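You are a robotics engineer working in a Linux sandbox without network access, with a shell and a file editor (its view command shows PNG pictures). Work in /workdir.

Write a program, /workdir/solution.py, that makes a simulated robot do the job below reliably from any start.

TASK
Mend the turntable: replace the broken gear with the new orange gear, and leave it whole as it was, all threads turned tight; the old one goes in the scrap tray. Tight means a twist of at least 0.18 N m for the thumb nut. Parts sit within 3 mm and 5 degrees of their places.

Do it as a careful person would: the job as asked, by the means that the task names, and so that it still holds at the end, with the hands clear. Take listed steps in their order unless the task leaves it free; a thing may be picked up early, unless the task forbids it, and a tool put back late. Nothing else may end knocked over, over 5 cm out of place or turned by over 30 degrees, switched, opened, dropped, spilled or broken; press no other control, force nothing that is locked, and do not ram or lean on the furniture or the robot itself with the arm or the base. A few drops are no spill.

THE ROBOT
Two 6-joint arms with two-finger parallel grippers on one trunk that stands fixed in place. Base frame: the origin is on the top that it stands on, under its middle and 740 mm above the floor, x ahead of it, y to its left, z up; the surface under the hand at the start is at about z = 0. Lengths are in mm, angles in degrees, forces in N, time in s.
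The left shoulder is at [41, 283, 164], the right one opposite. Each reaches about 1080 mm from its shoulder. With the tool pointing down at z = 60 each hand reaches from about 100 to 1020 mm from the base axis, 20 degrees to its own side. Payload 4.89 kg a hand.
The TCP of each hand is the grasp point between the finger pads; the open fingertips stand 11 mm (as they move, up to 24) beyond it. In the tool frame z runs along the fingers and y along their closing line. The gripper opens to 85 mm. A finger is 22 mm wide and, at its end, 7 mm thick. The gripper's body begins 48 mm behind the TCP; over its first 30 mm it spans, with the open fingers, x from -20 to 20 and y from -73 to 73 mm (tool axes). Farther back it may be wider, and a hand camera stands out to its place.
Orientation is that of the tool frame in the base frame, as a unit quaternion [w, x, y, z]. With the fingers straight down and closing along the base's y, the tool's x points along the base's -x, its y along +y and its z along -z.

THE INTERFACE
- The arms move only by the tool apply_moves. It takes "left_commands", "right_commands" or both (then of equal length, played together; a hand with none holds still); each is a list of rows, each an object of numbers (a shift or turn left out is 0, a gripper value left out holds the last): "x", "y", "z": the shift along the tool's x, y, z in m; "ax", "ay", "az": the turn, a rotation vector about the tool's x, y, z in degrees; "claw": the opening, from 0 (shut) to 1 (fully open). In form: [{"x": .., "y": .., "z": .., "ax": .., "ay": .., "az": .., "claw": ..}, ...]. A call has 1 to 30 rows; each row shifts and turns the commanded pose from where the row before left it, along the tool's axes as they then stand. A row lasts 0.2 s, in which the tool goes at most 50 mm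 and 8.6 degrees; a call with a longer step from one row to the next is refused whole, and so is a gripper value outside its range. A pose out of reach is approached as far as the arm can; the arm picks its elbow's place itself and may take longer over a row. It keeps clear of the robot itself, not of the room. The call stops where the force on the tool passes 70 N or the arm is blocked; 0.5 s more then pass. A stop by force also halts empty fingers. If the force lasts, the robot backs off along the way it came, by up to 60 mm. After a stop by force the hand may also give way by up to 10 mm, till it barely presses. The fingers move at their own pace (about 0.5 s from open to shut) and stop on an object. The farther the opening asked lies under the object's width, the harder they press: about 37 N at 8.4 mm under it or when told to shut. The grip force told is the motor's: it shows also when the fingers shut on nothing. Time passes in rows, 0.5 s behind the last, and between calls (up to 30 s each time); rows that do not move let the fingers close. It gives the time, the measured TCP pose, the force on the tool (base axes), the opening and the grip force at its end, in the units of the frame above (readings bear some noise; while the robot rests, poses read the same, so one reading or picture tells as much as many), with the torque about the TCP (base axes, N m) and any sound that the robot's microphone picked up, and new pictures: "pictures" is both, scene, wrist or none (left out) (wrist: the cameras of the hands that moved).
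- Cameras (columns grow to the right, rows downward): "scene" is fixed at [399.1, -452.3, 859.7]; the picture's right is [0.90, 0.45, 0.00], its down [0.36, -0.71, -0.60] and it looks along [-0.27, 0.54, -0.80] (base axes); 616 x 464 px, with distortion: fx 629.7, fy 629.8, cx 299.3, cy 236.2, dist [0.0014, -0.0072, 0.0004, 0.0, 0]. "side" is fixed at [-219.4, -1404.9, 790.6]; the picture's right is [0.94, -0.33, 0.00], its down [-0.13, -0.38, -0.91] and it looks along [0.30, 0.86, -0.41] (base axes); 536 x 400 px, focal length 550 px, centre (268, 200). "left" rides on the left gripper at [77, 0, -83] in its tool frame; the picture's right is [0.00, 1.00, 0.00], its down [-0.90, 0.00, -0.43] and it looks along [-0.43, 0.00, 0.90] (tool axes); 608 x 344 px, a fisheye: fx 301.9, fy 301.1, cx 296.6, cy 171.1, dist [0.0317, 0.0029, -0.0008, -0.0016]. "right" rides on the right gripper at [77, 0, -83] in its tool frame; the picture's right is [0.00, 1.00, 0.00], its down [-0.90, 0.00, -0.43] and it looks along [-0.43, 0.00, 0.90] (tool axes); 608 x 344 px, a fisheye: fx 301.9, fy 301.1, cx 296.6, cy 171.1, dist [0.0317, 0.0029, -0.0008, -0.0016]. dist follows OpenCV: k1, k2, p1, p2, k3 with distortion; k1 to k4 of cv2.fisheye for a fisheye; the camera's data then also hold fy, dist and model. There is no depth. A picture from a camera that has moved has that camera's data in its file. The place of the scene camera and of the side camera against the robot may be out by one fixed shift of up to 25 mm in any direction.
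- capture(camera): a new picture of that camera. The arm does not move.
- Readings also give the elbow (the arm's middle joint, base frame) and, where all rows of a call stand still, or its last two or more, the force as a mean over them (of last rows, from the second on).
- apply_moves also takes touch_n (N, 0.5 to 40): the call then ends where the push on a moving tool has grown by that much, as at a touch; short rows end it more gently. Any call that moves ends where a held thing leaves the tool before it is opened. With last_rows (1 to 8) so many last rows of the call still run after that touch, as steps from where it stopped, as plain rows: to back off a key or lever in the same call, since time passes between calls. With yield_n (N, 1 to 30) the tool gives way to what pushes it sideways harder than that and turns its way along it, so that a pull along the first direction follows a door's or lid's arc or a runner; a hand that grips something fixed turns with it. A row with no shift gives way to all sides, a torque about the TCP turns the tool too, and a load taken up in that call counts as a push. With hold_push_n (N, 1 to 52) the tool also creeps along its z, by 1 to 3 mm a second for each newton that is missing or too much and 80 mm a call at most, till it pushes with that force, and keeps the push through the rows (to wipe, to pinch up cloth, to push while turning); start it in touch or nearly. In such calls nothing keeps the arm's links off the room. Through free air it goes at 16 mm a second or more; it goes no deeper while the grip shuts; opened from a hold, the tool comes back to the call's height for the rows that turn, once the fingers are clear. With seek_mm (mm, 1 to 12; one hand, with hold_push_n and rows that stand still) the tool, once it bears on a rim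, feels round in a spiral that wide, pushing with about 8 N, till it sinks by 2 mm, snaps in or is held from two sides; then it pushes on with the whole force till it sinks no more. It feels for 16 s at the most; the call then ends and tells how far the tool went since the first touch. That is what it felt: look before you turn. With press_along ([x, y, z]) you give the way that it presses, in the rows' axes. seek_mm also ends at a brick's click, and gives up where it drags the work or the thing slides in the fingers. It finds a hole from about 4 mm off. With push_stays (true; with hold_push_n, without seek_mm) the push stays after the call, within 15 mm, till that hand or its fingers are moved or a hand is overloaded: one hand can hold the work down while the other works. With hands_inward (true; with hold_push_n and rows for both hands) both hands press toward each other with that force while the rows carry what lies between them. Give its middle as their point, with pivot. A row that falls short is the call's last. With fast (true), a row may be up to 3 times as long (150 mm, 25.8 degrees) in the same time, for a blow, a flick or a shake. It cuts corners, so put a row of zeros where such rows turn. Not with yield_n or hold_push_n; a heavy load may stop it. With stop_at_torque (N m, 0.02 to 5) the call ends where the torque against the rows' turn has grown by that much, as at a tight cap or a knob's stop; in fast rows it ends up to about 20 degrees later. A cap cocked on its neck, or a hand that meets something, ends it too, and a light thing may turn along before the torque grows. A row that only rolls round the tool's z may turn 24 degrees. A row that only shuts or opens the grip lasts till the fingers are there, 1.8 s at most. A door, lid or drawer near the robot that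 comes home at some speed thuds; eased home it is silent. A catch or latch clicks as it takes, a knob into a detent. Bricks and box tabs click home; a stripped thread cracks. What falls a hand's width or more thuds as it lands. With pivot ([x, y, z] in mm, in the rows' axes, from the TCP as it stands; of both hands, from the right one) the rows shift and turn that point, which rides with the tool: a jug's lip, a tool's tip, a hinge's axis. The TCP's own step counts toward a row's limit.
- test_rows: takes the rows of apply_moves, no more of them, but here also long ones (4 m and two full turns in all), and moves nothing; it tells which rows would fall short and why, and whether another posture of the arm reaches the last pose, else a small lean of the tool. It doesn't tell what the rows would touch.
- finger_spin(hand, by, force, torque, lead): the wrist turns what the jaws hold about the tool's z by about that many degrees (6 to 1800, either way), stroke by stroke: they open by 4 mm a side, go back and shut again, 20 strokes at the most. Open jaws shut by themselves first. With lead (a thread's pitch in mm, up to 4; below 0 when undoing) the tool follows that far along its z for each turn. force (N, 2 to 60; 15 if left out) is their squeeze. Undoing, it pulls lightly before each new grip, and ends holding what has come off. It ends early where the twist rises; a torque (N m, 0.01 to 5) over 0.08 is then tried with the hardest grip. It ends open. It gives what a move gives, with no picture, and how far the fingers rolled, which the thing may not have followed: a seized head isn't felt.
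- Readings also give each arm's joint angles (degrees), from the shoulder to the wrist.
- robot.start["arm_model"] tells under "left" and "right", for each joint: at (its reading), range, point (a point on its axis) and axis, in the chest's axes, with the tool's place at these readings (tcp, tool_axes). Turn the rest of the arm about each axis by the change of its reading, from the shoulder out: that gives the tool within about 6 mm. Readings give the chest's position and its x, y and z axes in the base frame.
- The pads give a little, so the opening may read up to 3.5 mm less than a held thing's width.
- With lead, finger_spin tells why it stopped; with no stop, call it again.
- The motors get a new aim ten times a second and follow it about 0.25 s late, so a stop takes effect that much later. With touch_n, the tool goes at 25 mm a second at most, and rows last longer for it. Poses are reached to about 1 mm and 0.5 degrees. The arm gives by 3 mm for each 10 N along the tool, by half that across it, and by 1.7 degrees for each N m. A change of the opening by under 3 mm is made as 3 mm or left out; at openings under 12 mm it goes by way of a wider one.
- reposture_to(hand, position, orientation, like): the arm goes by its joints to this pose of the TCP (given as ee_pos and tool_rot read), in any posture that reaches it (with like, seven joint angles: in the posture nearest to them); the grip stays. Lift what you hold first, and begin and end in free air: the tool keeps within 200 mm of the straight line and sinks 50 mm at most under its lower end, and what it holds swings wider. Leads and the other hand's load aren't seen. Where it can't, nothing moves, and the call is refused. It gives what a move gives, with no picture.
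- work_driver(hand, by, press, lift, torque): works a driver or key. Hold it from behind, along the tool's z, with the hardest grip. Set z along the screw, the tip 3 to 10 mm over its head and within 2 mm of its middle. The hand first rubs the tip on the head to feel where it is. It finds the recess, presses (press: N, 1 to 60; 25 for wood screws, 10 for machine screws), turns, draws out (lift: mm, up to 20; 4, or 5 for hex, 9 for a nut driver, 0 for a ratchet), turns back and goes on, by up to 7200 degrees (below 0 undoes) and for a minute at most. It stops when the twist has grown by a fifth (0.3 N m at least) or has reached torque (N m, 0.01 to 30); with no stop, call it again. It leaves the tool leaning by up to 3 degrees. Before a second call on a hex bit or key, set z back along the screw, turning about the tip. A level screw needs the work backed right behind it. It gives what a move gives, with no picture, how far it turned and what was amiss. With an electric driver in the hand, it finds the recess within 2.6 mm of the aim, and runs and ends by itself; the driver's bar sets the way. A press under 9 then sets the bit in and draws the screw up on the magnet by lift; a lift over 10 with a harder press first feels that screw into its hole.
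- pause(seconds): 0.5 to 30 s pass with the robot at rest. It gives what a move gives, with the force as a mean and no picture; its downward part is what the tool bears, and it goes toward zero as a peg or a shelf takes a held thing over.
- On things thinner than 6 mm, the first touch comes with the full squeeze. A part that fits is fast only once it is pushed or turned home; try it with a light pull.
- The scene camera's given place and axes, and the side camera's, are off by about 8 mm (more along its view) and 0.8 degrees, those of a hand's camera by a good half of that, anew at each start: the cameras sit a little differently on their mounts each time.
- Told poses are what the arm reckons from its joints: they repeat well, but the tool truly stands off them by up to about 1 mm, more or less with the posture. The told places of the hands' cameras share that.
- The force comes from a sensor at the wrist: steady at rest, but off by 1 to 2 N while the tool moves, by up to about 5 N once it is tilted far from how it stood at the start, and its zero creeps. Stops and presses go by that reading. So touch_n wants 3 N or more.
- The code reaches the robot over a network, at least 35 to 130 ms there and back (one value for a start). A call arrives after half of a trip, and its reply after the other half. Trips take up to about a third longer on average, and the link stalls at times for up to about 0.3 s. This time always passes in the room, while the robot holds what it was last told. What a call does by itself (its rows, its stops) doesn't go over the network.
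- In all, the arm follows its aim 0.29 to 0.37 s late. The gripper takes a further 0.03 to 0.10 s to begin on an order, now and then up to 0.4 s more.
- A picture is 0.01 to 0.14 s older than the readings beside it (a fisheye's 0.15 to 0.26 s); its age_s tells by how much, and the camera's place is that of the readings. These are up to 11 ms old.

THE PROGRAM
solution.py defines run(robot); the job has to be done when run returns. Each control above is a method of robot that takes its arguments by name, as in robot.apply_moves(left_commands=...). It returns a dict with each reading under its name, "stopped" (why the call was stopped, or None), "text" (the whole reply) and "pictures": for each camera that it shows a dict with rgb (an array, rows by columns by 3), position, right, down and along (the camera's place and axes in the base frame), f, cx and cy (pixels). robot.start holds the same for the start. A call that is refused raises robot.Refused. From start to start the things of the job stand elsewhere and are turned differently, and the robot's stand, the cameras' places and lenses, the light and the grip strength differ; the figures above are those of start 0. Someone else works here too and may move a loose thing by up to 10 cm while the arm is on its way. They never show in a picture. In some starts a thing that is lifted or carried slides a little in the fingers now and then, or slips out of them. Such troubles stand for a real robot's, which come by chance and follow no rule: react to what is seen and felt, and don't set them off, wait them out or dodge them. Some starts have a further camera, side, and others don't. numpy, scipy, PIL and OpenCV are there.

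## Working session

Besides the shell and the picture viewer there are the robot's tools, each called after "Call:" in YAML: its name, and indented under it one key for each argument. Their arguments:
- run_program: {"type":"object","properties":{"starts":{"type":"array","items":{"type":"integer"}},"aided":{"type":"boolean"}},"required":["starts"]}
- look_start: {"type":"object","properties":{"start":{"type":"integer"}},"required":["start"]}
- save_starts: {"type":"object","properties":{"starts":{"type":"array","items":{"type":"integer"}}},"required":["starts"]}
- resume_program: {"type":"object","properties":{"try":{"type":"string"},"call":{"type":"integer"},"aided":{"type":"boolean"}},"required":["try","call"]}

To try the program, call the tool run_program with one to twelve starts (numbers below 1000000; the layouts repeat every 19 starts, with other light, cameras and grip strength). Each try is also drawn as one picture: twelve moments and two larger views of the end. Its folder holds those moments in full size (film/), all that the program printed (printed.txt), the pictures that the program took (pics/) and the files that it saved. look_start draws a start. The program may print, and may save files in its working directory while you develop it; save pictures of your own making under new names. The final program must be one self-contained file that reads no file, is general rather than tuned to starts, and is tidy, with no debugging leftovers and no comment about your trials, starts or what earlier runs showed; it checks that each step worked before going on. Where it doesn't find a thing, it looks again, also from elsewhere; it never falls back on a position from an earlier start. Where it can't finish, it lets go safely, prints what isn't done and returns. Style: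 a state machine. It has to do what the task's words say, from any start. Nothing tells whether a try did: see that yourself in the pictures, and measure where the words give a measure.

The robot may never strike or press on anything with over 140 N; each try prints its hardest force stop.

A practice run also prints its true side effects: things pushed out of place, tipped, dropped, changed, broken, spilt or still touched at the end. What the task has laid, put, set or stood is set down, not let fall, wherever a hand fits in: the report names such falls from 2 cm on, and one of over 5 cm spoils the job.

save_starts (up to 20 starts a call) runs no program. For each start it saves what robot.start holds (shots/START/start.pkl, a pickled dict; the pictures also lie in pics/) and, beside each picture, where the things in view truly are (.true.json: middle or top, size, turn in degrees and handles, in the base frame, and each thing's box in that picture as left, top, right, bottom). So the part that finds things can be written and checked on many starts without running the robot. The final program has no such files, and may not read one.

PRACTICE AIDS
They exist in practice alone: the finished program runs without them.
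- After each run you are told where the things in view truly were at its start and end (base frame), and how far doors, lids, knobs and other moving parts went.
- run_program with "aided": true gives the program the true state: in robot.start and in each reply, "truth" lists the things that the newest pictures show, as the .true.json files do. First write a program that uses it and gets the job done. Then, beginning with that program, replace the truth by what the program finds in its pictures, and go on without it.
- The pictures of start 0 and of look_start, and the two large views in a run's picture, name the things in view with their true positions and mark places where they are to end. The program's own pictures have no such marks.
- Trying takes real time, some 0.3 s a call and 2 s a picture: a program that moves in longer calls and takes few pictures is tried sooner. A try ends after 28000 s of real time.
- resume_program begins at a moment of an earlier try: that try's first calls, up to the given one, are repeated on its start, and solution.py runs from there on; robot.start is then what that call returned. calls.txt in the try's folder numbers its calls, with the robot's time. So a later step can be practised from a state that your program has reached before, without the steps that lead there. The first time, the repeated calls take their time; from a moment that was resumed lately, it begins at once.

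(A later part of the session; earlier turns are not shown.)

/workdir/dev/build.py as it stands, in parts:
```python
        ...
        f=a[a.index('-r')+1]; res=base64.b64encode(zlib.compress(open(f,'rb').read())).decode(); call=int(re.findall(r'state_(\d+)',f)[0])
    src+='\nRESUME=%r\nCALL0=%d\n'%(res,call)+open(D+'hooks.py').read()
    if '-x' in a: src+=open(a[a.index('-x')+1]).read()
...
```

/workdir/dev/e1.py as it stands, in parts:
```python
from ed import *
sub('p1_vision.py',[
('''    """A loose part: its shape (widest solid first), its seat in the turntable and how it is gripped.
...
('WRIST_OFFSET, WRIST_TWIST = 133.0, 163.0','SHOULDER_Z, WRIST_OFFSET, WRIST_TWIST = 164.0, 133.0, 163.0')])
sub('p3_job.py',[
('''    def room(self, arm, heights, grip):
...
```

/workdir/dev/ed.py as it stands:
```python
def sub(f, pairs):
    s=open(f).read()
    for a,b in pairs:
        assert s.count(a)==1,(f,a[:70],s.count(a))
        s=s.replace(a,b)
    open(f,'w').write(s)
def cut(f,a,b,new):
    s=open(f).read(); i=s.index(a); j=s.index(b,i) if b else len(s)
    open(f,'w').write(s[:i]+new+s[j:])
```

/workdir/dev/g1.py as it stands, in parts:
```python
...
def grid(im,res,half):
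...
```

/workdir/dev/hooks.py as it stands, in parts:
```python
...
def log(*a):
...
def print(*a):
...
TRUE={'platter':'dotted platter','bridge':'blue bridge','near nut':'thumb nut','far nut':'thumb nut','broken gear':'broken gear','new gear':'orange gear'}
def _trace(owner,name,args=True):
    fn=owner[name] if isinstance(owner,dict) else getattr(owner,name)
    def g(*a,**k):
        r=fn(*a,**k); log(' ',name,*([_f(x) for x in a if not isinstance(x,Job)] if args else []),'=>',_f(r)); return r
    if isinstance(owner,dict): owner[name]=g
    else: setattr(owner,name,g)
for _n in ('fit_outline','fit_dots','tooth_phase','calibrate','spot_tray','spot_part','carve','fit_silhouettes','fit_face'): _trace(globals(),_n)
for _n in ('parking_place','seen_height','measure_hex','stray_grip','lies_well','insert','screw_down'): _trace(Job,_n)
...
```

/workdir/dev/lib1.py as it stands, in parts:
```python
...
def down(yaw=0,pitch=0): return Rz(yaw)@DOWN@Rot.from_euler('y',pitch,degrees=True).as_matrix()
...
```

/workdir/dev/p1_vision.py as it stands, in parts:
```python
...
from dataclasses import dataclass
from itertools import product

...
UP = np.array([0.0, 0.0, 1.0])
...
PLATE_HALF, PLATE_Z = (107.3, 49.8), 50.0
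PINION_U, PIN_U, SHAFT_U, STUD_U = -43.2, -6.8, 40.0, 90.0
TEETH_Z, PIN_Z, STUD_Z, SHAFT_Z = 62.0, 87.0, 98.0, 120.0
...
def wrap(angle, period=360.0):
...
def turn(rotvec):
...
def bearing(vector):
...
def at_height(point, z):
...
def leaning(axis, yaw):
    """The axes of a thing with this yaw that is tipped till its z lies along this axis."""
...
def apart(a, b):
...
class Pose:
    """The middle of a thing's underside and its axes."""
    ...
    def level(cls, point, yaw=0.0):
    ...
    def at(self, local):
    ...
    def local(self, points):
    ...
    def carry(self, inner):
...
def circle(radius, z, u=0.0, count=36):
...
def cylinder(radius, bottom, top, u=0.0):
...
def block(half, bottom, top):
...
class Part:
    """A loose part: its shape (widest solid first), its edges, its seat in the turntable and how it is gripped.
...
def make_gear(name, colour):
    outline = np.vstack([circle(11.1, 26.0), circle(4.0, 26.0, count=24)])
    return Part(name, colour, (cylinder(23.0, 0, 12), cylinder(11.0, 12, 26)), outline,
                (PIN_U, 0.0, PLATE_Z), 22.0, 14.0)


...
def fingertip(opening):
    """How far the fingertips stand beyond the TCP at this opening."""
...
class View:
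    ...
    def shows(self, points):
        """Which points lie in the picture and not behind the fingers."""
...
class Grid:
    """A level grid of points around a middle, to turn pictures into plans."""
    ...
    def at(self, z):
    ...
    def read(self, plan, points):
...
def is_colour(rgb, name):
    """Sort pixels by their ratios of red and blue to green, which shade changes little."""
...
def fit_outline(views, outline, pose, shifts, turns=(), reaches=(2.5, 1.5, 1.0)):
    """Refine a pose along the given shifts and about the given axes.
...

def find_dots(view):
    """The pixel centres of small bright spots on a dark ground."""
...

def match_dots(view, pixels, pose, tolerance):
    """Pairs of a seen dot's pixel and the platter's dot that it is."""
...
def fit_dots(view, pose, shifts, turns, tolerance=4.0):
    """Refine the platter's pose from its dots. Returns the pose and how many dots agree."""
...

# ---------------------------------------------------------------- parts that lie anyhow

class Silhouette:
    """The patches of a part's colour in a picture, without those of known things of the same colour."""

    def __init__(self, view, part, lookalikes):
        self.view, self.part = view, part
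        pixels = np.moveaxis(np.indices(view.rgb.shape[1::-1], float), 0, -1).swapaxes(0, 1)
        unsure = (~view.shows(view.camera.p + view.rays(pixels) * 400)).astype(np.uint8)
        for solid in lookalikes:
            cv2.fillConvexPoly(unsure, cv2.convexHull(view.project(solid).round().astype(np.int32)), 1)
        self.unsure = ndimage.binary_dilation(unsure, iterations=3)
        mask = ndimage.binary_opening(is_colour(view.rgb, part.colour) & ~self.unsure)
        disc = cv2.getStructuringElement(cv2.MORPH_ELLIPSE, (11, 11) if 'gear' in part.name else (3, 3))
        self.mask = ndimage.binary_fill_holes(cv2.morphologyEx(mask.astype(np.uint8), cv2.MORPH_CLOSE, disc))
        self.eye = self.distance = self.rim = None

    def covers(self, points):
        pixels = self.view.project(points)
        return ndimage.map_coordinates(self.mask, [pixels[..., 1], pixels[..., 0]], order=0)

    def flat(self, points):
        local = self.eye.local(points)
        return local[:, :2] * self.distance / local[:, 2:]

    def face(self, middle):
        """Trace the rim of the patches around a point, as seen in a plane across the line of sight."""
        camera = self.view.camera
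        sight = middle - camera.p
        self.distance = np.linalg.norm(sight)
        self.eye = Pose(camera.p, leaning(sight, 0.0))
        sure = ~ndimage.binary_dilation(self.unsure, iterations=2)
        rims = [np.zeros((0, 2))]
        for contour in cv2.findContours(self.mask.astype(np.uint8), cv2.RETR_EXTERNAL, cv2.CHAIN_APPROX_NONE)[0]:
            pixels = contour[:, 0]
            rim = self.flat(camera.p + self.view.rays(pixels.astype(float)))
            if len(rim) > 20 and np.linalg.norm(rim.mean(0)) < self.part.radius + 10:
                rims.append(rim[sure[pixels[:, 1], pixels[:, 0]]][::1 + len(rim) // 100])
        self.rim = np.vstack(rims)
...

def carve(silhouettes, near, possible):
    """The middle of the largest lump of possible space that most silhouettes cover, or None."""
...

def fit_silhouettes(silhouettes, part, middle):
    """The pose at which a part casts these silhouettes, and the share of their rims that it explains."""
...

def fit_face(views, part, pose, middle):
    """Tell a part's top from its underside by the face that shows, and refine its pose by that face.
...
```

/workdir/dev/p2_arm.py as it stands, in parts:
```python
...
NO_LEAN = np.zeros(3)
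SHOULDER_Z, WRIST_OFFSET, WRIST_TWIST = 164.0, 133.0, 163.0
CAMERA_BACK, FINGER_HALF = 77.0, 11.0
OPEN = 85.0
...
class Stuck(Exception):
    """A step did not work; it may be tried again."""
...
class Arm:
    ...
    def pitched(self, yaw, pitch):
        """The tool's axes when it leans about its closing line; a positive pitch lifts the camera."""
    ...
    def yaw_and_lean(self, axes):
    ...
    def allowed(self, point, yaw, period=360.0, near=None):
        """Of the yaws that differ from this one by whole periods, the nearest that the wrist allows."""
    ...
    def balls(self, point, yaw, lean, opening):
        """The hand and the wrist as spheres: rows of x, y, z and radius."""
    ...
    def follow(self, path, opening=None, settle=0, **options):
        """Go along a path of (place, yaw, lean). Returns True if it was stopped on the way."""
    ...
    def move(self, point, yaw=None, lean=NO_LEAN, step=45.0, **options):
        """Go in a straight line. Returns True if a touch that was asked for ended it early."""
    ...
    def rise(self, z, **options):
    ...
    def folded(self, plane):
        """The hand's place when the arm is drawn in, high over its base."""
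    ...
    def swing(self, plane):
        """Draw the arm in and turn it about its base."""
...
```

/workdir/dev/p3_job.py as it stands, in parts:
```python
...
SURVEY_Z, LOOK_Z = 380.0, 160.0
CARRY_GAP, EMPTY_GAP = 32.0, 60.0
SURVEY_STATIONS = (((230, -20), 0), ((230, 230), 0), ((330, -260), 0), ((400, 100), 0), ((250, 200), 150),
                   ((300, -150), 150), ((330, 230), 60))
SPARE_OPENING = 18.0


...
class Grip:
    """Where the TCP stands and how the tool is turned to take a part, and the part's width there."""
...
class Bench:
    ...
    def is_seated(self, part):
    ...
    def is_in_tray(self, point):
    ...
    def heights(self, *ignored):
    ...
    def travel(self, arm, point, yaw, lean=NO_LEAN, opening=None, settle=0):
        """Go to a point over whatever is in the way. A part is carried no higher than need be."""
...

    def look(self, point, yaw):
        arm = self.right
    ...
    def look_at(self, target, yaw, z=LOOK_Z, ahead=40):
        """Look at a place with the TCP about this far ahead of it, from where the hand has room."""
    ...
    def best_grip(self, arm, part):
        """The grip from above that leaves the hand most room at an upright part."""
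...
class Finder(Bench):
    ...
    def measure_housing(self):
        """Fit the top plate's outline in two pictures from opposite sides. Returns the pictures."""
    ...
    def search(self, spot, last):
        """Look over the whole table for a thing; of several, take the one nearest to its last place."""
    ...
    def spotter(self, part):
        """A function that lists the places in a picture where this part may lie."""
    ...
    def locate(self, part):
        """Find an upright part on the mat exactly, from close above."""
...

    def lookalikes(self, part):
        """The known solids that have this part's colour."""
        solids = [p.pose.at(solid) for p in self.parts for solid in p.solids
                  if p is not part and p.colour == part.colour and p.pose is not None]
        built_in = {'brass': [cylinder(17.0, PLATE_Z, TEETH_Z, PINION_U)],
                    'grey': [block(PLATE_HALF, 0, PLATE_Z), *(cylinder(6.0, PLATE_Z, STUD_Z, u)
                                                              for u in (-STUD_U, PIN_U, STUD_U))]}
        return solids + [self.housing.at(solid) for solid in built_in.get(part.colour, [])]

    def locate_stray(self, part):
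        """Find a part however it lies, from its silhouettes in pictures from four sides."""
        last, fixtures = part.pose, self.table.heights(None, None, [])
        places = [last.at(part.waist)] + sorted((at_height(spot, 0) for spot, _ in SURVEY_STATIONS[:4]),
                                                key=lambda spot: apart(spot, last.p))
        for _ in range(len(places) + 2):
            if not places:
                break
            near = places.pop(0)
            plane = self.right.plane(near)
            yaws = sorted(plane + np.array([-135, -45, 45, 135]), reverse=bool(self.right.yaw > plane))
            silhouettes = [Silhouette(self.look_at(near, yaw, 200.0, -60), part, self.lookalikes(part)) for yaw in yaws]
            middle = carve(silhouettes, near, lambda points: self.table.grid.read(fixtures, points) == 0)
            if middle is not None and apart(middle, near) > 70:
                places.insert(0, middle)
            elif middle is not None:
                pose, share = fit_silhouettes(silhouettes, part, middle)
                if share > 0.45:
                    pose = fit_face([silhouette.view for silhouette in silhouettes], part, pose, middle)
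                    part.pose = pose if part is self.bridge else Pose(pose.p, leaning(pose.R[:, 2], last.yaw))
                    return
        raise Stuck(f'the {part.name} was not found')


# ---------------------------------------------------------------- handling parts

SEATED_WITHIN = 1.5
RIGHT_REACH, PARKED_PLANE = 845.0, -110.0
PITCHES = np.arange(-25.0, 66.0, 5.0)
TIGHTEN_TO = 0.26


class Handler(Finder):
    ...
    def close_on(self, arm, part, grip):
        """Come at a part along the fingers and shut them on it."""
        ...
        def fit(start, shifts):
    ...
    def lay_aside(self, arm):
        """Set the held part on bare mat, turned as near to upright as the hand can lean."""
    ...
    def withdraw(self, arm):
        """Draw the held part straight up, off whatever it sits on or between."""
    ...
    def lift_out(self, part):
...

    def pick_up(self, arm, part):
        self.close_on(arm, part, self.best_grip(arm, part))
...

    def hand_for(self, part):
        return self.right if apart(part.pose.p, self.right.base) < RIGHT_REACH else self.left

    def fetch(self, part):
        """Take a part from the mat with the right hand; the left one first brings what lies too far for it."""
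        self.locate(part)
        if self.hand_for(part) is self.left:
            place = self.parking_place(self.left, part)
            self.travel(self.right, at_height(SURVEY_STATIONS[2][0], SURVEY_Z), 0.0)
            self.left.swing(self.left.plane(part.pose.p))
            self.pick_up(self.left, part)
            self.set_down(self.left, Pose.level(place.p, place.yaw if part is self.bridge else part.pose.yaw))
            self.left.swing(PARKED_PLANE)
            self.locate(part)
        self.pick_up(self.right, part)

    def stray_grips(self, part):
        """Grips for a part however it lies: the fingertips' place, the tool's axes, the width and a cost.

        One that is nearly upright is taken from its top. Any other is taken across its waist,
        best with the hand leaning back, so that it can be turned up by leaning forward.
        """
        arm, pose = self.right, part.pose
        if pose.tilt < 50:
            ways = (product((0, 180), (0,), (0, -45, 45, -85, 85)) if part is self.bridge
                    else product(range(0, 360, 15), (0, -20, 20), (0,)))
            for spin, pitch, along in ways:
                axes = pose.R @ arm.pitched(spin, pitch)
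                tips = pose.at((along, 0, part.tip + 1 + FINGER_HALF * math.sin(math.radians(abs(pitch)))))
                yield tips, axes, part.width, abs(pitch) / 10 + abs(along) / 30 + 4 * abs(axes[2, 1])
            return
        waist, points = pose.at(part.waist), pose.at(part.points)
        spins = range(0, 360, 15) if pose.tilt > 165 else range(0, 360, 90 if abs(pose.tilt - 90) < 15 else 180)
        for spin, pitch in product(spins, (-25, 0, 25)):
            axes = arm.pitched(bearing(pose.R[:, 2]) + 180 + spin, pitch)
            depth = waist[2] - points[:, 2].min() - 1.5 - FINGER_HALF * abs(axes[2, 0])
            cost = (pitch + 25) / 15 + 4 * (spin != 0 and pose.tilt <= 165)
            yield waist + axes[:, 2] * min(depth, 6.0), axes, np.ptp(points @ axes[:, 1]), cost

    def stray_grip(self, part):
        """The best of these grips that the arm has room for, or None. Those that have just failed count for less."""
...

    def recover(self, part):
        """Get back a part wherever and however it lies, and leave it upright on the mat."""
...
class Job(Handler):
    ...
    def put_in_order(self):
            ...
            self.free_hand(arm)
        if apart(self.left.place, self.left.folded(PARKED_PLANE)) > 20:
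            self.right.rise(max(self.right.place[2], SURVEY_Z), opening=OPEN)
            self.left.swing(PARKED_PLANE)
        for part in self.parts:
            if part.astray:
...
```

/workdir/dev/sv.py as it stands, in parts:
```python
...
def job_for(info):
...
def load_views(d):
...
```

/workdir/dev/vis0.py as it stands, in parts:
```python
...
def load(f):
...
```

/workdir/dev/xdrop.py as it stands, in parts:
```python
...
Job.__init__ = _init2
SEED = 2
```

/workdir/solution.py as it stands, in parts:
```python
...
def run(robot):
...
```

View /workdir/pics/v.png

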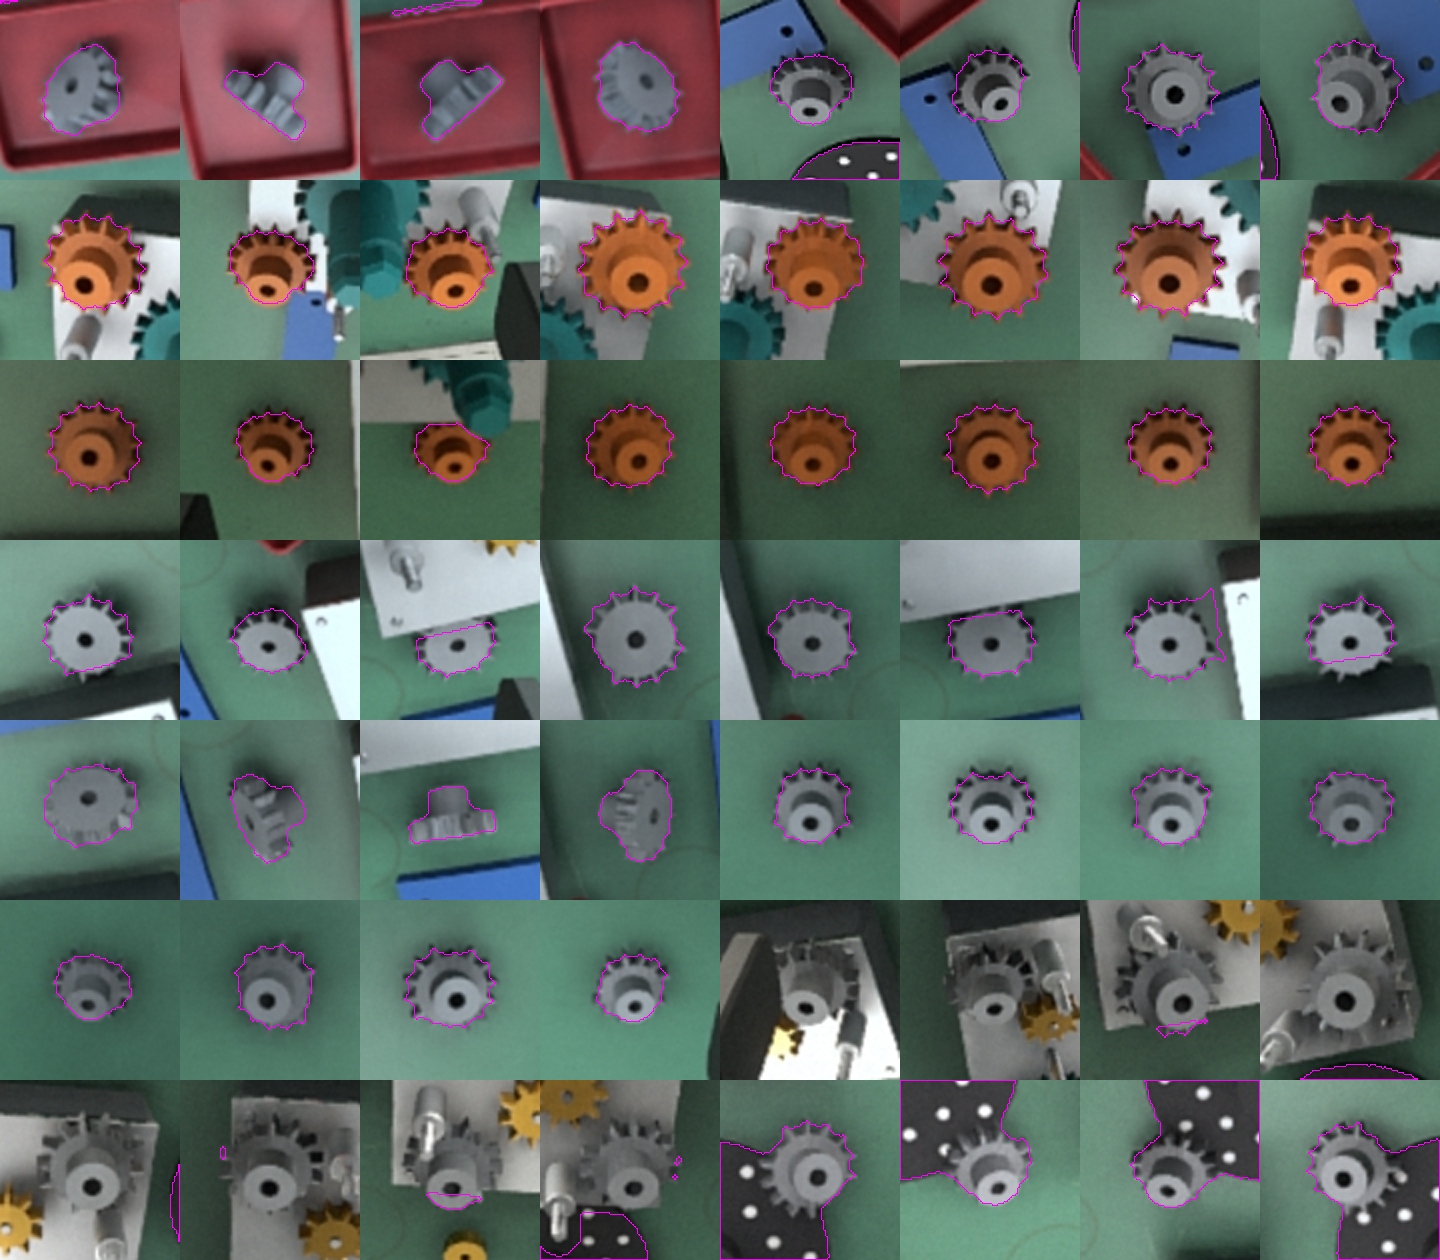

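```bash
cd /workdir/dev; python3 - <<'EOF'
from ed import *
cut('p1_vision.py','def find_dots(view):','def match_dots','''def disc_kernel(size):
    return cv2.getStructuringElement(cv2.MORPH_ELLIPSE, (size, size))


def spot_centres(lift, mask):
    """The pixel centres of a mask's small round patches, weighted by how far they stand out."""
    count, labels, boxes, _ = cv2.connectedComponentsWithStats(mask.astype(np.uint8))
    centres = []
    for label in range(1, count):
        x, y, w, h, area = boxes[label]
        inside = min(x, y, mask.shape[1] - x - w, mask.shape[0] - y - h) >= 3
        if inside and 6 <= area <= 500 and area > 0.5 * w * h and max(w, h) < 3 * min(w, h):
            box = np.s_[y - 2:y + h + 2, x - 2:x + w + 2]
            weight = np.clip(2 * lift[box] / np.percentile(lift[box][labels[box] == label], 80) - 0.5, 0, 1)
            rows, columns = np.mgrid[box]
            centres.append([np.average(columns, weights=weight), np.average(rows, weights=weight)])
    return np.reshape(centres, (-1, 2))


def find_dots(view):
    """Small bright spots on a dark ground."""
    grey = view.rgb.mean(-1)
    ground = cv2.morphologyEx(cv2.GaussianBlur(grey, (0, 0), 1.0), cv2.MORPH_OPEN, disc_kernel(27))
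    return spot_centres(grey - ground, (grey - ground > 35) & (ground < 105))


''')
sub('p1_vision.py',[
('''    return Part(name, colour, (cylinder(23.0, 0, 12), cylinder(11.0, 12, 26)), outline,
                (PIN_U, 0.0, PLATE_Z), 22.0, 14.0)''','''    underside = np.vstack([circle(17.5, 0.0), circle(4.0, 0.0, count=24)])
    return Part(name, colour, (cylinder(22.5, 0, 12), cylinder(11.0, 12, 26)), outline,
                (PIN_U, 0.0, PLATE_Z), 22.0, 14.0, underside)'''),
('''        disc = cv2.getStructuringElement(cv2.MORPH_ELLIPSE, (11, 11) if 'gear' in part.name else (3, 3))
''','''        disc = disc_kernel(15 if 'gear' in part.name else 3)
'''),
('''# ---------------------------------------------------------------- parts that lie anyhow

''','''# ---------------------------------------------------------------- parts that lie anyhow

ANYHOW = np.eye(3), np.eye(3)
WIDE_REACHES = 3.0, 2.0, 1.2, 1.0


def find_bores(views, colour):
    """Places where the pictures agree on a dark spot with this colour around it."""
    sights = []
    for view in views:
        grey = view.rgb.mean(-1)
        ground = cv2.morphologyEx(cv2.GaussianBlur(grey, (0, 0), 1.0), cv2.MORPH_CLOSE, disc_kernel(19))
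        sights.append((view, view.rays(spot_centres(ground - grey, grey < 0.55 * ground))))
    bores = []
    for (one, rays), (other, others) in combinations(sights, 2):
        between, across = other.camera.p - one.camera.p, np.cross(rays[:, None], others)
        size = np.linalg.norm(across, axis=-1) + 1e-9
        lengths = (np.cross(between, others) * across).sum(-1) / size ** 2
        points = (one.camera.p + rays[:, None] * lengths[..., None])[np.abs(across @ between) < 1.5 * size]
        for point in points[(points[:, 2] > 10) & (points[:, 2] < 135)]:
            ring = point + circle(7.0, 0.0, count=12)[None, :, :3]
            shares = sorted(is_colour(view.colours(ring), colour).mean() for view in views)
            if np.mean(shares[-3:]) > 0.6 and all(np.linalg.norm(point - bore) > 4 for bore in bores):
                bores.append(point)
    return bores


def fit_at_bore(views, part, bore):
    """The pose of a nut or gear that shows one of its faces around this bore, and how well it fits."""
    fits = []
    for tip in 25 * np.vstack([np.zeros(3), LEVEL_AXES, -LEVEL_AXES]):
        top, bottom = turn(tip), turn(tip) @ turn([180, 0, 0])
        fits += [fit_outline(views, part.outline, Pose(bore - top[:, 2] * part.height, top), *ANYHOW, WIDE_REACHES),
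                 fit_outline(views, part.underside, Pose(bore, bottom), *ANYHOW, WIDE_REACHES)]
    return max(fits, key=lambda fit: fit[1])


'''.replace('LEVEL_AXES','LEVEL')),
('from itertools import product','from itertools import combinations, product'),
])
cut('p1_vision.py','def carve(','def fit_silhouettes','''def carve(silhouettes, part, near, possible):
    """The middles of lumps of possible space, about as big as the part, that most silhouettes cover."""
    space = np.stack([Grid(near[:2], 170, 3.0).at(z) for z in np.arange(2, 135, 3.0)])
    votes = sum(silhouette.covers(space).astype(int) for silhouette in silhouettes) * possible(space[0])
    middles = []
    for needed in range(len(silhouettes), 1, -1):
        labels, _ = ndimage.label(votes >= needed)
        sizes = np.bincount(labels.ravel())
        for label in np.argsort(-sizes)[1:12]:
            middle = space[labels == label].mean(0)
            if 80 <= sizes[label] <= part.radius ** 3 and all(apart(middle, other) > part.radius for other in middles):
                middles.append(middle)
    return middles[:4]


''')
cut('p1_vision.py','def fit_face(',None,'''def fit_face(views, part, pose):
    """Refine a flat part's pose by the face that shows. A platter without dots lies upside down."""
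    over = Pose(2 * part.waist, turn([180, 0, 0]))
    up = pose if pose.tilt < 90 else pose.carry(over)
    if part.name == 'bridge':
        found, share = max((fit_outline(views, part.outline, up.carry(Pose.level(np.zeros(3), yaw)), *ANYHOW,
                                        WIDE_REACHES) for yaw in (0, 180)), key=lambda fit: fit[1])
        return found if share > 0.5 else up
    found, count = max((fit_dots(view, start.carry(Pose.level(np.zeros(3), yaw)), *ANYHOW, 6.0)
                        for view, start, yaw in product(views, (up, up.carry(over)), (0, 10, 20))
                        if start.local(view.camera.p)[2] > 0), key=lambda fit: fit[1], default=(up, 0))
    return found if count >= 9 else up.carry(over)
''')
cut('p3_job.py','    def lookalikes(self','# ---------------------------------------------------------------- handling parts','''    def lookalikes(self, part):
        """The known solids whose colour may be taken for this part's."""
        colours = ('grey', 'black') if part.colour in ('grey', 'black') else (part.colour,)
        solids = [p.pose.at(solid) for p in self.parts for solid in p.solids
                  if p is not part and p.colour in colours and p.pose is not None]
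        built_in = {'brass': [cylinder(17.0, PLATE_Z, TEETH_Z, PINION_U)],
                    'grey': [block(PLATE_HALF, 0, PLATE_Z), *(cylinder(6.0, PLATE_Z, STUD_Z, u)
                                                              for u in (-STUD_U, PIN_U, STUD_U))]}
        return solids + [self.housing.at(solid) for solid in built_in.get(part.colour, [])]

    def stray_pose(self, views, part, near):
        """The pose of a part in pictures from several sides, by its bore or else by its silhouettes; or None."""
        if part.underside is not None:
            taken = [p.pose.at(UP * p.height) for p in self.parts if p is not part and p.pose is not None]
            bores = [bore for bore in find_bores(views, part.colour)
                     if all(np.linalg.norm(bore - other) > 8 for other in taken)]
            for bore in sorted(bores, key=lambda bore: apart(bore, near))[:8]:
                pose, share = fit_at_bore(views, part, bore)
                if share > 0.55:
                    return pose
        fixtures = self.table.heights(None, None, [])
        silhouettes = [Silhouette(view, part, self.lookalikes(part)) for view in views]
        for middle in carve(silhouettes, part, near, lambda points: self.table.grid.read(fixtures, points) == 0):
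            pose, share = fit_silhouettes(silhouettes, part, middle)
            if share > 0.45:
                return fit_face(views, part, pose) if part.underside is None else pose
        return None

    def likely_places(self, part):
        """Where to look for a stray part: where it was last, where a survey shows its like, then everywhere."""
        last = part.pose
        yield last.at(part.waist)
        seen = self.search(self.spotter(part), last)
        if seen is not None:
            yield seen.p
        yield from sorted((at_height(spot, 0) for spot, _ in SURVEY_STATIONS[:4]), key=lambda spot: apart(spot, last.p))

    def locate_stray(self, part):
        """Find a part however it lies."""
        for near in self.likely_places(part):
            for _ in range(2):
                plane = self.right.plane(near)
                yaws = sorted(plane + np.array([-135, -45, 45, 135]), reverse=bool(self.right.yaw > plane))
                pose = self.stray_pose([self.look_at(near, yaw, 200.0, -60) for yaw in yaws], part, near)
                if pose is None:
                    break
                if apart(pose.at(part.waist), near) < 70:
                    part.pose = pose if part is self.bridge else Pose(pose.p, leaning(pose.R[:, 2], part.pose.yaw))
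                    return
                near = pose.at(part.waist)
        raise Stuck(f'the {part.name} was not found')


''')
sub('hooks.py',[("'fit_silhouettes','fit_face')","'fit_silhouettes','fit_face','find_bores','fit_at_bore')"),
("        r=fn(*a,**k); log(","        global _depth\n        _depth+=isinstance(owner,dict)\n        try: r=fn(*a,**k)\n        finally: _depth-=isinstance(owner,dict)\n        if not _depth: log("),
("def _trace(","_depth=0\ndef _trace(")])
EOF
cat > s5.py <<'EOF'
from sv import *
import sys
from multiprocessing import Pool
S=sum((pickle.load(open(f,'rb')) for f in sys.argv[1].split(',')),[])
def one(d):
    j,part=job_for(d['info']); vs=load_views(d); t=d['truth']; t0=time.time()
    pose=j.stray_pose(vs,part,d['near']); t1=time.time()
    head='%s %d %s %s t%d off%.0f'%(d['run'],d['n0'],part.name,np.array(t['centre']).astype(int),t['tilt'],apart(t['centre'],d['near']))
    if pose is None: return head+' NONE %.1fs'%(t1-t0)
    e=pose.at(UP*part.height/2)-t['centre']; tt=min(t['tilt'],180-t['tilt']) if part.name=='bridge' else t['tilt']
    if np.linalg.norm(e)>2.5 or abs(pose.tilt-tt)>7 or len(sys.argv)>2:
        return head+' err %s tilt %.0f %.1fs'%(e.round(),pose.tilt,t1-t0)
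with Pool(4) as P: print(len(S),*filter(None,P.map(one,S)),sep='\n')
EOF
nproc; OMP_NUM_THREADS=1 python3 s5.py set_011.pkl,set_012.pkl
```

```text
2
91
012_start19 208 broken gear [86 19 13] t0 off149 err [-1.  1. 13.] tilt 50 10.4s
012_start21 219 broken gear [301 -92  20] t117 off5 err [-2. -0.  1.] tilt 106 9.1s
012_start27 210 broken gear [416 -20  16] t124 off19 err [-1. -0.  2.] tilt 122 10.1s
012_start28 241 broken gear [252 -29  63] t0 off24 NONE 5.3s
012_start30 236 broken gear [154 -51  13] t180 off140 err [2. 0. 3.] tilt 159 11.3s
```

```bash
cd /workdir/dev; cat > s6.py <<'EOF'
from sv import *
for d in pickle.load(open('set_012.pkl','rb')):
    if 'gear' not in d['info']['name']: continue
    j,part=job_for(d['info']); vs=load_views(d)
    B=find_bores(vs,part.colour); c=np.array(d['truth']['centre'])
    print(d['run'][-2:],d['n0'],d['truth']['tilt'],len(B),[(round(np.linalg.norm(b-c)),round(fit_at_bore(vs,part,b)[1],2)) for b in sorted(B,key=lambda b:apart(b,d['near']))[:8]])
EOF
python3 s6.py
```

```text
19 208 0 25 [(153, np.float64(0.24)), (168, np.float64(0.25)), (155, np.float64(0.25)), (142, np.float64(0.25)), (158, np.float64(0.27)), (125, np.float64(0.29)), (129, np.float64(0.22)), (174, np.float64(0.25))]
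21 219 117 4 [(14, np.float64(0.29)), (170, np.float64(0.13)), (244, np.float64(0.36)), (266, np.float64(0.42))]
23 201 14 5 [(22, np.float64(0.28)), (20, np.float64(0.28)), (13, np.float64(0.9)), (173, np.float64(0.47)), (175, np.float64(0.36))]
24 233 0 6 [(18, np.float64(0.31)), (14, np.float64(0.89)), (35, np.float64(0.26)), (30, np.float64(0.27)), (28, np.float64(0.32)), (36, np.float64(0.31))]
24 241 0 9 [(39, np.float64(0.25)), (32, np.float64(0.29)), (26, np.float64(0.28)), (21, np.float64(0.27)), (21, np.float64(0.27)), (13, np.float64(0.9)), (36, np.float64(0.28)), (19, np.float64(0.3))]
25 235 0 2 [(27, np.float64(0.24)), (13, np.float64(0.77))]
25 243 0 2 [(6, np.float64(0.37)), (14, np.float64(0.88))]
27 190 180 20 [(64, np.float64(0.22)), (95, np.float64(0.29)), (100, np.float64(0.23)), (107, np.float64(0.23)), (31, np.float64(0.25)), (24, np.float64(0.31)), (14, np.float64(0.75)), (19, np.float64(0.22))]
27 198 180 48 [(14, np.float64(0.76)), (24, np.float64(0.26)), (23, np.float64(0.23)), (91, np.float64(0.21)), (127, np.float64(0.33)), (126, np.float64(0.31)), (98, np.float64(0.19)), (91, np.float64(0.21))]
27 210 124 34 [(101, np.float64(0.26)), (107, np.float64(0.21)), (127, np.float64(0.21)), (96, np.float64(0.3)), (117, np.float64(0.28)), (101, np.float64(0.22)), (97, np.float64(0.28)), (95, np.float64(0.19))]
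27 232 0 23 [(14, np.float64(0.88)), (180, np.float64(0.28)), (171, np.float64(0.38)), (182, np.float64(0.24)), (182, np.float64(0.2)), (160, np.float64(0.31)), (161, np.float64(0.29)), (159, np.float64(0.3))]
27 240 0 21 [(27, np.float64(0.22)), (29, np.float64(0.23)), (186, np.float64(0.25)), (6, np.float64(0.37)), (14, np.float64(0.88)), (168, np.float64(0.29)), (168, np.float64(0.24)), (193, np.float64(0.19))]
28 225 0 31 [(105, np.float64(0.12)), (22, np.float64(0.35)), (21, np.float64(0.39)), (39, np.float64(0.3)), (136, np.float64(0.13)), (13, np.float64(0.89)), (21, np.float64(0.34)), (24, np.float64(0.35))]
28 241 0 35 [(21, np.float64(0.3)), (37, np.float64(0.3)), (45, np.float64(0.3)), (21, np.float64(0.33)), (29, np.float64(0.28)), (19, np.float64(0.32)), (36, np.float64(0.33)), (59, np.float64(0.27))]
29 192 10 10 [(127, np.float64(0.25)), (14, np.float64(0.78)), (124, np.float64(0.26)), (120, np.float64(0.18)), (135, np.float64(0.34)), (132, np.float64(0.39)), (249, 0.0), (161, np.float64(0.31))]
29 200 10 22 [(50, np.float64(0.24)), (51, np.float64(0.16)), (50, np.float64(0.19)), (105, np.float64(0.2)), (31, np.float64(0.35)), (126, np.float64(0.28)), (89, np.float64(0.15)), (14, np.float64(0.89))]
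30 236 180 17 [(163, np.float64(0.22)), (139, np.float64(0.25)), (203, np.float64(0.27)), (206, np.float64(0.25)), (197, np.float64(0.29)), (184, np.float64(0.27)), (194, np.float64(0.29)), (208, np.float64(0.3))]
```

```bash
cd /workdir/dev; python3 - <<'EOF'
from ed import *
cut('p1_vision.py','def find_bores','def fit_at_bore','''def find_bores(views, colour):
    """Places where the pictures agree on a dark spot with this colour around it, the clearest first."""
    sights = []
    for view in views:
        grey = view.rgb.mean(-1)
        ground = cv2.morphologyEx(cv2.GaussianBlur(grey, (0, 0), 1.0), cv2.MORPH_CLOSE, disc_kernel(19))
        sights.append((view, view.rays(spot_centres(ground - grey, grey < 0.55 * ground))))
    bores = []
    for (one, rays), (other, others) in combinations(sights, 2):
        between, across = other.camera.p - one.camera.p, np.cross(rays[:, None], others)
        size = np.linalg.norm(across, axis=-1) + 1e-9
        lengths = (np.cross(between, others) * across).sum(-1) / size ** 2
        points = (one.camera.p + rays[:, None] * lengths[..., None])[np.abs(across @ between) < 1.5 * size]
        for point in points[(points[:, 2] > 10) & (points[:, 2] < 135)]:
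            rings = point + np.array([circle(radius, 0.0, count=12)[:, :3] for radius in (1.5, 6.5)])
            rgb = np.array([view.colours(rings) for view in views])
            darkness = 1 - rgb[:, 0].mean((1, 2)) / (rgb[:, 1].mean(-1).min(-1) + 1)
            if np.median(is_colour(rgb[:, 1], colour).mean(1)) > 0.45:
                bores.append((np.maximum(darkness, 0).sum(), point))
    bores = [point for _, point in sorted(bores, key=lambda bore: -bore[0])]
    return [bore for i, bore in enumerate(bores) if all(np.linalg.norm(bore - other) > 4 for other in bores[:i])]


''')
sub('p3_job.py',[('for bore in sorted(bores, key=lambda bore: apart(bore, near))[:8]:','for bore in bores[:6]:')])
EOF
sed -i 's/for b in sorted(B,key=lambda b:apart(b,d\[.near.\]))\[:8\]/for b in B[:4]/; s/round(fit_at_bore(vs,part,b)\[1\],2)/float(round(fit_at_bore(vs,part,b)[1],2))/' s6.py; python3 s6.py; sed -i 's/Pool(4)/Pool(2)/' s5.py;  OMP_NUM_THREADS=1 python3 s5.py set_011.pkl,set_012.pkl
```

```text
19 208 0 36 [(13, 0.78), (120, 0.22), (162, 0.28), (36, 0.38)]
21 219 117 4 [(14, 0.29), (244, 0.36), (266, 0.42), (170, 0.13)]
23 201 14 8 [(13, 0.9), (20, 0.28), (20, 0.32), (21, 0.33)]
24 233 0 8 [(13, 0.88), (22, 0.36), (21, 0.31), (18, 0.31)]
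24 241 0 17 [(13, 0.9), (26, 0.38), (32, 0.29), (19, 0.28)]
25 235 0 3 [(14, 0.75), (21, 0.26), (27, 0.24)]
25 243 0 5 [(13, 0.87), (19, 0.28), (6, 0.37), (20, 0.28)]
27 190 180 27 [(13, 0.75), (103, 0.31), (123, 0.34), (24, 0.31)]
27 198 180 66 [(14, 0.75), (166, 0.27), (119, 0.34), (167, 0.26)]
27 210 124 46 [(175, 0.31), (126, 0.37), (131, 0.33), (175, 0.26)]
27 232 0 24 [(14, 0.88), (328, 0.3), (166, 0.34), (204, 0.38)]
27 240 0 26 [(14, 0.89), (254, 0.26), (6, 0.37), (202, 0.32)]
28 225 0 32 [(13, 0.88), (47, 0.29), (317, 0.67), (30, 0.35)]
28 241 0 42 [(13, 0.94), (38, 0.36), (94, 0.34), (98, 0.37)]
29 192 10 14 [(14, 0.78), (127, 0.25), (21, 0.35), (161, 0.31)]
29 200 10 22 [(14, 0.88), (241, 0.38), (31, 0.35), (126, 0.28)]
30 236 180 22 [(13, 0.85), (139, 0.25), (46, 0.31), (23, 0.33)]
91
012_start21 219 broken gear [301 -92  20] t117 off5 err [-2. -0.  1.] tilt 106 3.7s
012_start27 210 broken gear [416 -20  16] t124 off19 err [-1. -0.  2.] tilt 122 4.5s
```

```bash
cd /workdir/dev; python3 - <<'EOF'
from ed import *
sub('p3_job.py',[('''                     if all(np.linalg.norm(bore - other) > 8 for other in taken)]''','''                     if apart(bore, near) < 200 and all(np.linalg.norm(bore - other) > 8 for other in taken)]''')])
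cut('p3_job.py','    def pick_up(self','    def recover(self','''    def hand_for(self, part):
        return self.right if apart(part.pose.p, self.right.base) < RIGHT_REACH else self.left

    def fetch(self, part):
        """Take a part from the mat with the right hand; the left one first brings what lies too far for it."""
        arm = self.right
        self.locate(part)
        if self.hand_for(part) is not arm:
            self.move_to_mat(part)
            self.locate(part)
        self.close_on(arm, part, self.best_grip(arm, part))
        arm.rise(arm.place[2] + CARRY_GAP, step=16.0)

    def stray_grips(self, arm, part):
        """Grips for a part however it lies: the fingertips' place, the tool's axes, the width and a cost.

        It is taken from its top if that can be done. Else it is taken across its waist,
        best with the hand leaning back, so that it can be turned up by leaning forward.
        """
        pose = part.pose
        if pose.tilt < 50 or part is self.platter:
            ways = (product((0, 180), (0,), (0, -45, 45, -85, 85)) if part is self.bridge
                    else product(range(0, 360, 15), (0, -20, 20, 40), (0,)))
            for spin, pitch, along in ways:
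                axes = pose.R @ arm.pitched(spin, pitch)
                tips = pose.at((along, 0, part.tip + 1 + FINGER_HALF * math.sin(math.radians(abs(pitch)))))
                yield tips, axes, part.width, abs(pitch) / 10 + abs(along) / 30 + 4 * abs(axes[2, 1])
            return
        waist, points = pose.at(part.waist), pose.at(part.points)
        spins = range(0, 360, 15) if pose.tilt > 165 else range(0, 360, 90 if abs(pose.tilt - 90) < 15 else 180)
        for spin, pitch in product(spins, (-25, 0, 25)):
            axes = arm.pitched(bearing(pose.R[:, 2]) + 180 + spin, pitch)
            depth = waist[2] - points[:, 2].min() - 1.5 - FINGER_HALF * abs(axes[2, 0])
            cost = (pitch + 25) / 15 + 4 * (spin != 0 and pose.tilt <= 165)
            yield waist + axes[:, 2] * min(depth, 6.0), axes, np.ptp(points @ axes[:, 1]), cost

    def stray_grip(self, arm, part):
        """The best of these grips that the arm has room for, or None. Those that have just failed count for less."""
        heights, options = self.heights(part), []
        for tips, axes, width, cost in self.stray_grips(arm, part):
            if width > OPEN - 10 or axes[2, 2] > -0.5:
                continue
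            point = tips - axes[:, 2] * fingertip(width)
            yaw, lean = arm.yaw_and_lean(axes)
            twist = wrap(yaw - arm.plane(point))
            grip = Grip(point, arm.plane(point) + twist, lean, width)
            above_mat = min(z - radius for *_, z, radius in arm.balls(point, yaw, lean, width)) > 0.5
            room = self.room(arm, heights, grip)
            if above_mat and room > -6 and abs(twist) < WRIST_TWIST - 0.6 * np.linalg.norm(lean):
                misses = sum(abs(wrap(yaw - old.yaw)) < 20 and apart(point, old.point) < 25 for old in self.missed)
                options.append((min(room, 6) - cost - 0.004 * abs(twist) - 6 * misses, grip))
        return max(options, key=lambda option: option[0], default=(0, None))[1]

    def lies_well(self, part):
        if part is self.old_gear and self.is_in_tray(part.pose.at(part.waist)):
            return True
        if part.pose.tilt > 10 or part.pose.p[2] > 2.5 or self.hand_for(part) is not self.right:
            return False
        part.pose = Pose.level(at_height(part.pose.p, 0), part.pose.yaw)
        return self.room(self.right, self.heights(part), self.best_grip(self.right, part)) > 6

    def drag_clear(self, arm, part):
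        """Press the shut fingertips on a part that lies against the housing and drag it away."""
        middle, top = part.pose.at(part.waist), part.pose.at(part.points)[:, 2].max()
        if top > PLATE_Z or np.any(np.abs(self.housing.local(middle)[:2]) > np.add(PLATE_HALF, 75)):
            raise Stuck(f'the {part.name} cannot be gripped')
        away = self.housing.R[:, 1] * np.sign(self.housing.local(middle)[1])
        point = at_height(middle + away * 8, top + fingertip(0))
        self.travel(arm, point + UP * 70, arm.allowed(point, bearing(away) + 180), opening=0)
        arm.rise(point[2] - 8, touch_n=4)
        arm.follow(arm.between(arm.aim, (arm.place + away * 50, arm.yaw, NO_LEAN), 5.0), hold_push_n=5)
        arm.rise(LOOK_Z)

    def move_to_mat(self, part):
        """Bring a part one step nearer to lying upright on bare mat, within the right hand's reach."""
        arm = self.hand_for(part)
        if arm is self.left:
            self.travel(self.right, at_height(SURVEY_STATIONS[2][0], SURVEY_Z), 0.0)
            arm.swing(arm.plane(part.pose.p))
        grip = self.stray_grip(arm, part)
        if part in self.nuts and self.is_seated(part):
            self.measure_housing()
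            self.lift_out(part)
        elif grip is None:
            self.drag_clear(arm, part)
        else:
            self.missed.append(grip)
            self.close_on(arm, part, grip)
            arm.move(arm.place - arm.tool.R[:, 2] * 16, lean=arm.lean, touch_n=10)
            self.withdraw(arm)
            self.missed.clear()
        if arm.part is not None:
            self.lay_aside(arm)
        self.park_left()

''')
sub('p3_job.py',[('''        if apart(self.left.place, self.left.folded(PARKED_PLANE)) > 20:
            self.right.rise(max(self.right.place[2], SURVEY_Z), opening=OPEN)
            self.left.swing(PARKED_PLANE)
''','''        self.park_left()
'''),
('''    def look(self, point, yaw):''','''    def park_left(self):
        if apart(self.left.place, self.left.folded(PARKED_PLANE)) > 20:
            self.right.rise(max(self.right.place[2], SURVEY_Z), opening=OPEN)
            self.left.swing(PARKED_PLANE)

    def look(self, point, yaw):'''),
('RIGHT_REACH, PARKED_PLANE = 845.0, -110.0','RIGHT_REACH = 845.0'),
('SPARE_OPENING = 18.0','SPARE_OPENING = 18.0\nPARKED_PLANE = -110.0')])
EOF
grep -n "Arm.swing\|def swing" -A8 p2_arm.py | head -20; grep -E "INJECT|STRAY|PRINT|stray_grip" ../runs/012_start22/log.txt | cut -c1-170 | head -20;  grep -E "INJECT|STRAY|PRINT|stray_grip" ../runs/012_start24/log.txt | cut -c1-170 | head -8; grep -c hold_push ../runs/012_*/log.txt
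```

```text
202:    def swing(self, plane):
203-        """Draw the arm in and turn it about its base."""
204-        start = self.plane(self.place)
205-        self.rise(FOLDED_Z)
206-        self.move(self.folded(start), start)
207-        planes = np.linspace(start, plane, 2 + int(abs(plane - start) / 7))[1:]
208-        self.glide([(self.folded(p), p, NO_LEAN) for p in planes])
209-
210-    def hover(self, point, yaw, lean=NO_LEAN):
INJECT far nut (230.22,216.58,158.15)
PRINT take off the far nut: the far nut slipped from the fingers
STRAY far nut calls 145 161 est (219.83,239.74,100.45) tilt 1 true [([220.0, 240.0, 100.0], 0)] cpu 18
STRAY far nut calls 190 199 est (323.70,8.28,8.25) tilt 1 true [([324.0, 8.0, 8.0], 0)] cpu 26
INJECT bridge (129.09,183.35,115.96)
PRINT take off the bridge: the bridge slipped from the fingers
STRAY bridge calls 219 227 est (142.58,176.88,4.99) tilt 2 true [([143.0, 177.0, 5.0], 0)] cpu 32
  stray_grip bridge => None
STRAY bridge calls 231 239 est (94.66,178.04,4.85) tilt 1 true [([95.0, 178.0, 5.0], 0)] cpu 36
INJECT new gear (238.87,244.53,171.49)
PRINT fit the new gear: the new gear slipped from the fingers
STRAY new gear calls 278 318 FAILED (229.49,194.22,171.00) tilt 0 true [([289.0, 517.0, 13.0], 0)] cpu 50
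PRINT fit the new gear: the new gear was not found
STRAY new gear calls 318 358 FAILED (229.49,194.22,171.00) tilt 0 true [([289.0, 517.0, 13.0], 0)] cpu 59
PRINT fit the new gear: the new gear was not found
STRAY new gear calls 358 398 FAILED (229.49,194.22,171.00) tilt 0 true [([289.0, 517.0, 13.0], 0)] cpu 65
PRINT fit the new gear: the new gear was not found
STRAY new gear calls 398 438 FAILED (229.49,194.22,171.00) tilt 0 true [([289.0, 517.0, 13.0], 0)] cpu 72
PRINT fit the new gear: the new gear was not found
STRAY new gear calls 438 478 FAILED (229.49,194.22,171.00) tilt 0 true [([289.0, 517.0, 13.0], 0)] cpu 78
INJECT bridge (224.22,137.75,158.12)
PRINT take off the bridge: the bridge slipped from the fingers
STRAY bridge calls 165 173 est (190.07,166.01,36.56) tilt 17 true [([190.0, 166.0, 36.0], 18)] cpu 16
  stray_grip bridge => G[(190.17,172.26,56.38) 89.14 (-17.49,0.27,0.00) 36.00]
STRAY bridge calls 185 194 est (227.85,247.62,5.00) tilt 0 true [([227.0, 248.0, 5.0], 0)] cpu 21
INJECT new gear (247.85,65.98,171.09)
PRINT fit the new gear: the new gear slipped from the fingers
STRAY new gear calls 231 247 est (255.82,90.62,55.77) tilt 44 true [([255.0, 85.0, 63.0], 0)] cpu 34
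../runs/012_start19/log.txt:0
../runs/012_start20/log.txt:0
../runs/012_start21/log.txt:1
../runs/012_start22/log.txt:1
../runs/012_start23/log.txt:0
../runs/012_start24/log.txt:0
../runs/012_start25/log.txt:0
../runs/012_start26/log.txt:1
../runs/012_start27/log.txt:1
../runs/012_start28/log.txt:0
../runs/012_start29/log.txt:0
../runs/012_start30/log.txt:0
```

```bash
cd /workdir/dev; sed -i 's/SEED = 2/SEED = 3/' xdrop.py; python3 build.py -x xdrop.py; python3 - <<'EOF'
import subprocess
print(subprocess.run('python3 -m pyflakes /workdir/solution.py',shell=True,capture_output=True,text=True))
EOF
cat > s7.py <<'EOF'
from sv import *
for d in pickle.load(open('set_012.pkl','rb')):
    j,part=job_for(d['info']); vs=load_views(d); t=d['truth']
    if t['tilt']==0 and t['centre'][2]<14: continue
    pose=j.stray_pose(vs,part,d['near'])
    part.pose=pose if part is j.bridge else Pose(pose.p,leaning(pose.R[:,2],0)); well=j.lies_well(part); g=None if well else j.stray_grip(j.hand_for(part),part)
    print(d['run'][-2:],d['n0'],part.name,np.array(t['centre']).astype(int),t['tilt'],well,g and (g.point.round(),round(g.yaw),g.lean.round(),round(j.room(j.right,j.heights(part),g))))
EOF
python3 s7.py
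```

```text
built 1938
CompletedProcess(args='python3 -m pyflakes /workdir/solution.py', returncode=1, stdout='', stderr='
python3.13: No module named pyflakes\n')
20 42 platter [291 178  67] 64 False (array([296., 195.,  83.]), 64, array([-42.,  13.,  -3.]), 26)
21 219 broken gear [301 -92  20] 117 True None
22 147 far nut [220 240 100] 0 False (array([220., 240., 119.]), 60, array([0., 1., 0.]), 6)
22 155 far nut [220 240 100] 0 False (array([220., 240., 119.]), 60, array([ 0.,  0., -0.]), 7)
23 201 broken gear [331 -90  18] 14 False (array([325., -90.,  44.]), 0, array([  1., -11.,  -0.]), 19)
24 167 bridge [190 166  36] 18 False (array([190., 172.,  56.]), 89, array([-17.,   0.,  -0.]), 19)
24 233 new gear [255  85  63] 0 False (array([256.,  85.,  90.]), 15, array([ 1., -1., -0.]), 7)
24 241 new gear [255  85  63] 0 False (array([256.,  85.,  90.]), 30, array([ 1., -1., -0.]), 6)
27 190 broken gear [400 -21  13] 180 False (array([407., -22.,  35.]), 171, array([ 4., 25., -0.]), 13)
27 198 broken gear [400 -21  13] 180 False (array([407., -22.,  35.]), 172, array([ 4., 25., -0.]), 13)
27 210 broken gear [416 -20  16] 124 False (array([421., -20.,  38.]), 0, array([0., 0., 0.]), 8)
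28 40 platter [217 -29 114] 14 False (array([216., -24., 133.]), 105, array([-13.,  -3.,   0.]), 25)
28 48 platter [217 -29 114] 14 False (array([216., -24., 133.]), 105, array([-13.,  -3.,   0.]), 25)
28 225 broken gear [252 -29  63] 0 False (array([252., -29.,  90.]), -15, array([ 1., -0.,  0.]), 6)
28 241 broken gear [252 -29  63] 0 False (array([252., -29.,  89.]), -15, array([-0.,  0., -0.]), 5)
29 192 broken gear [358  23  17] 10 False (array([361.,  26.,  44.]), 45, array([-6.,  7.,  0.]), 15)
29 200 broken gear [358  23  17] 10 False (array([361.,  27.,  44.]), 45, array([-9.,  7., -0.]), 11)
30 146 far nut [336 174  93] 5 False (array([353., 178., 112.]), 15, array([-11.,  44.,   0.]), 3)
30 154 far nut [336 174  93] 5 False (array([353., 178., 113.]), 15, array([-10.,  44.,   1.]), 4)
30 171 far nut [334 174  94] 0 False (array([349., 178., 115.]), 15, array([-10.,  39.,   0.]), 4)
30 236 broken gear [154 -51  13] 180 False (array([156., -57.,  35.]), 108, array([24.,  8.,  0.]), 20)
```

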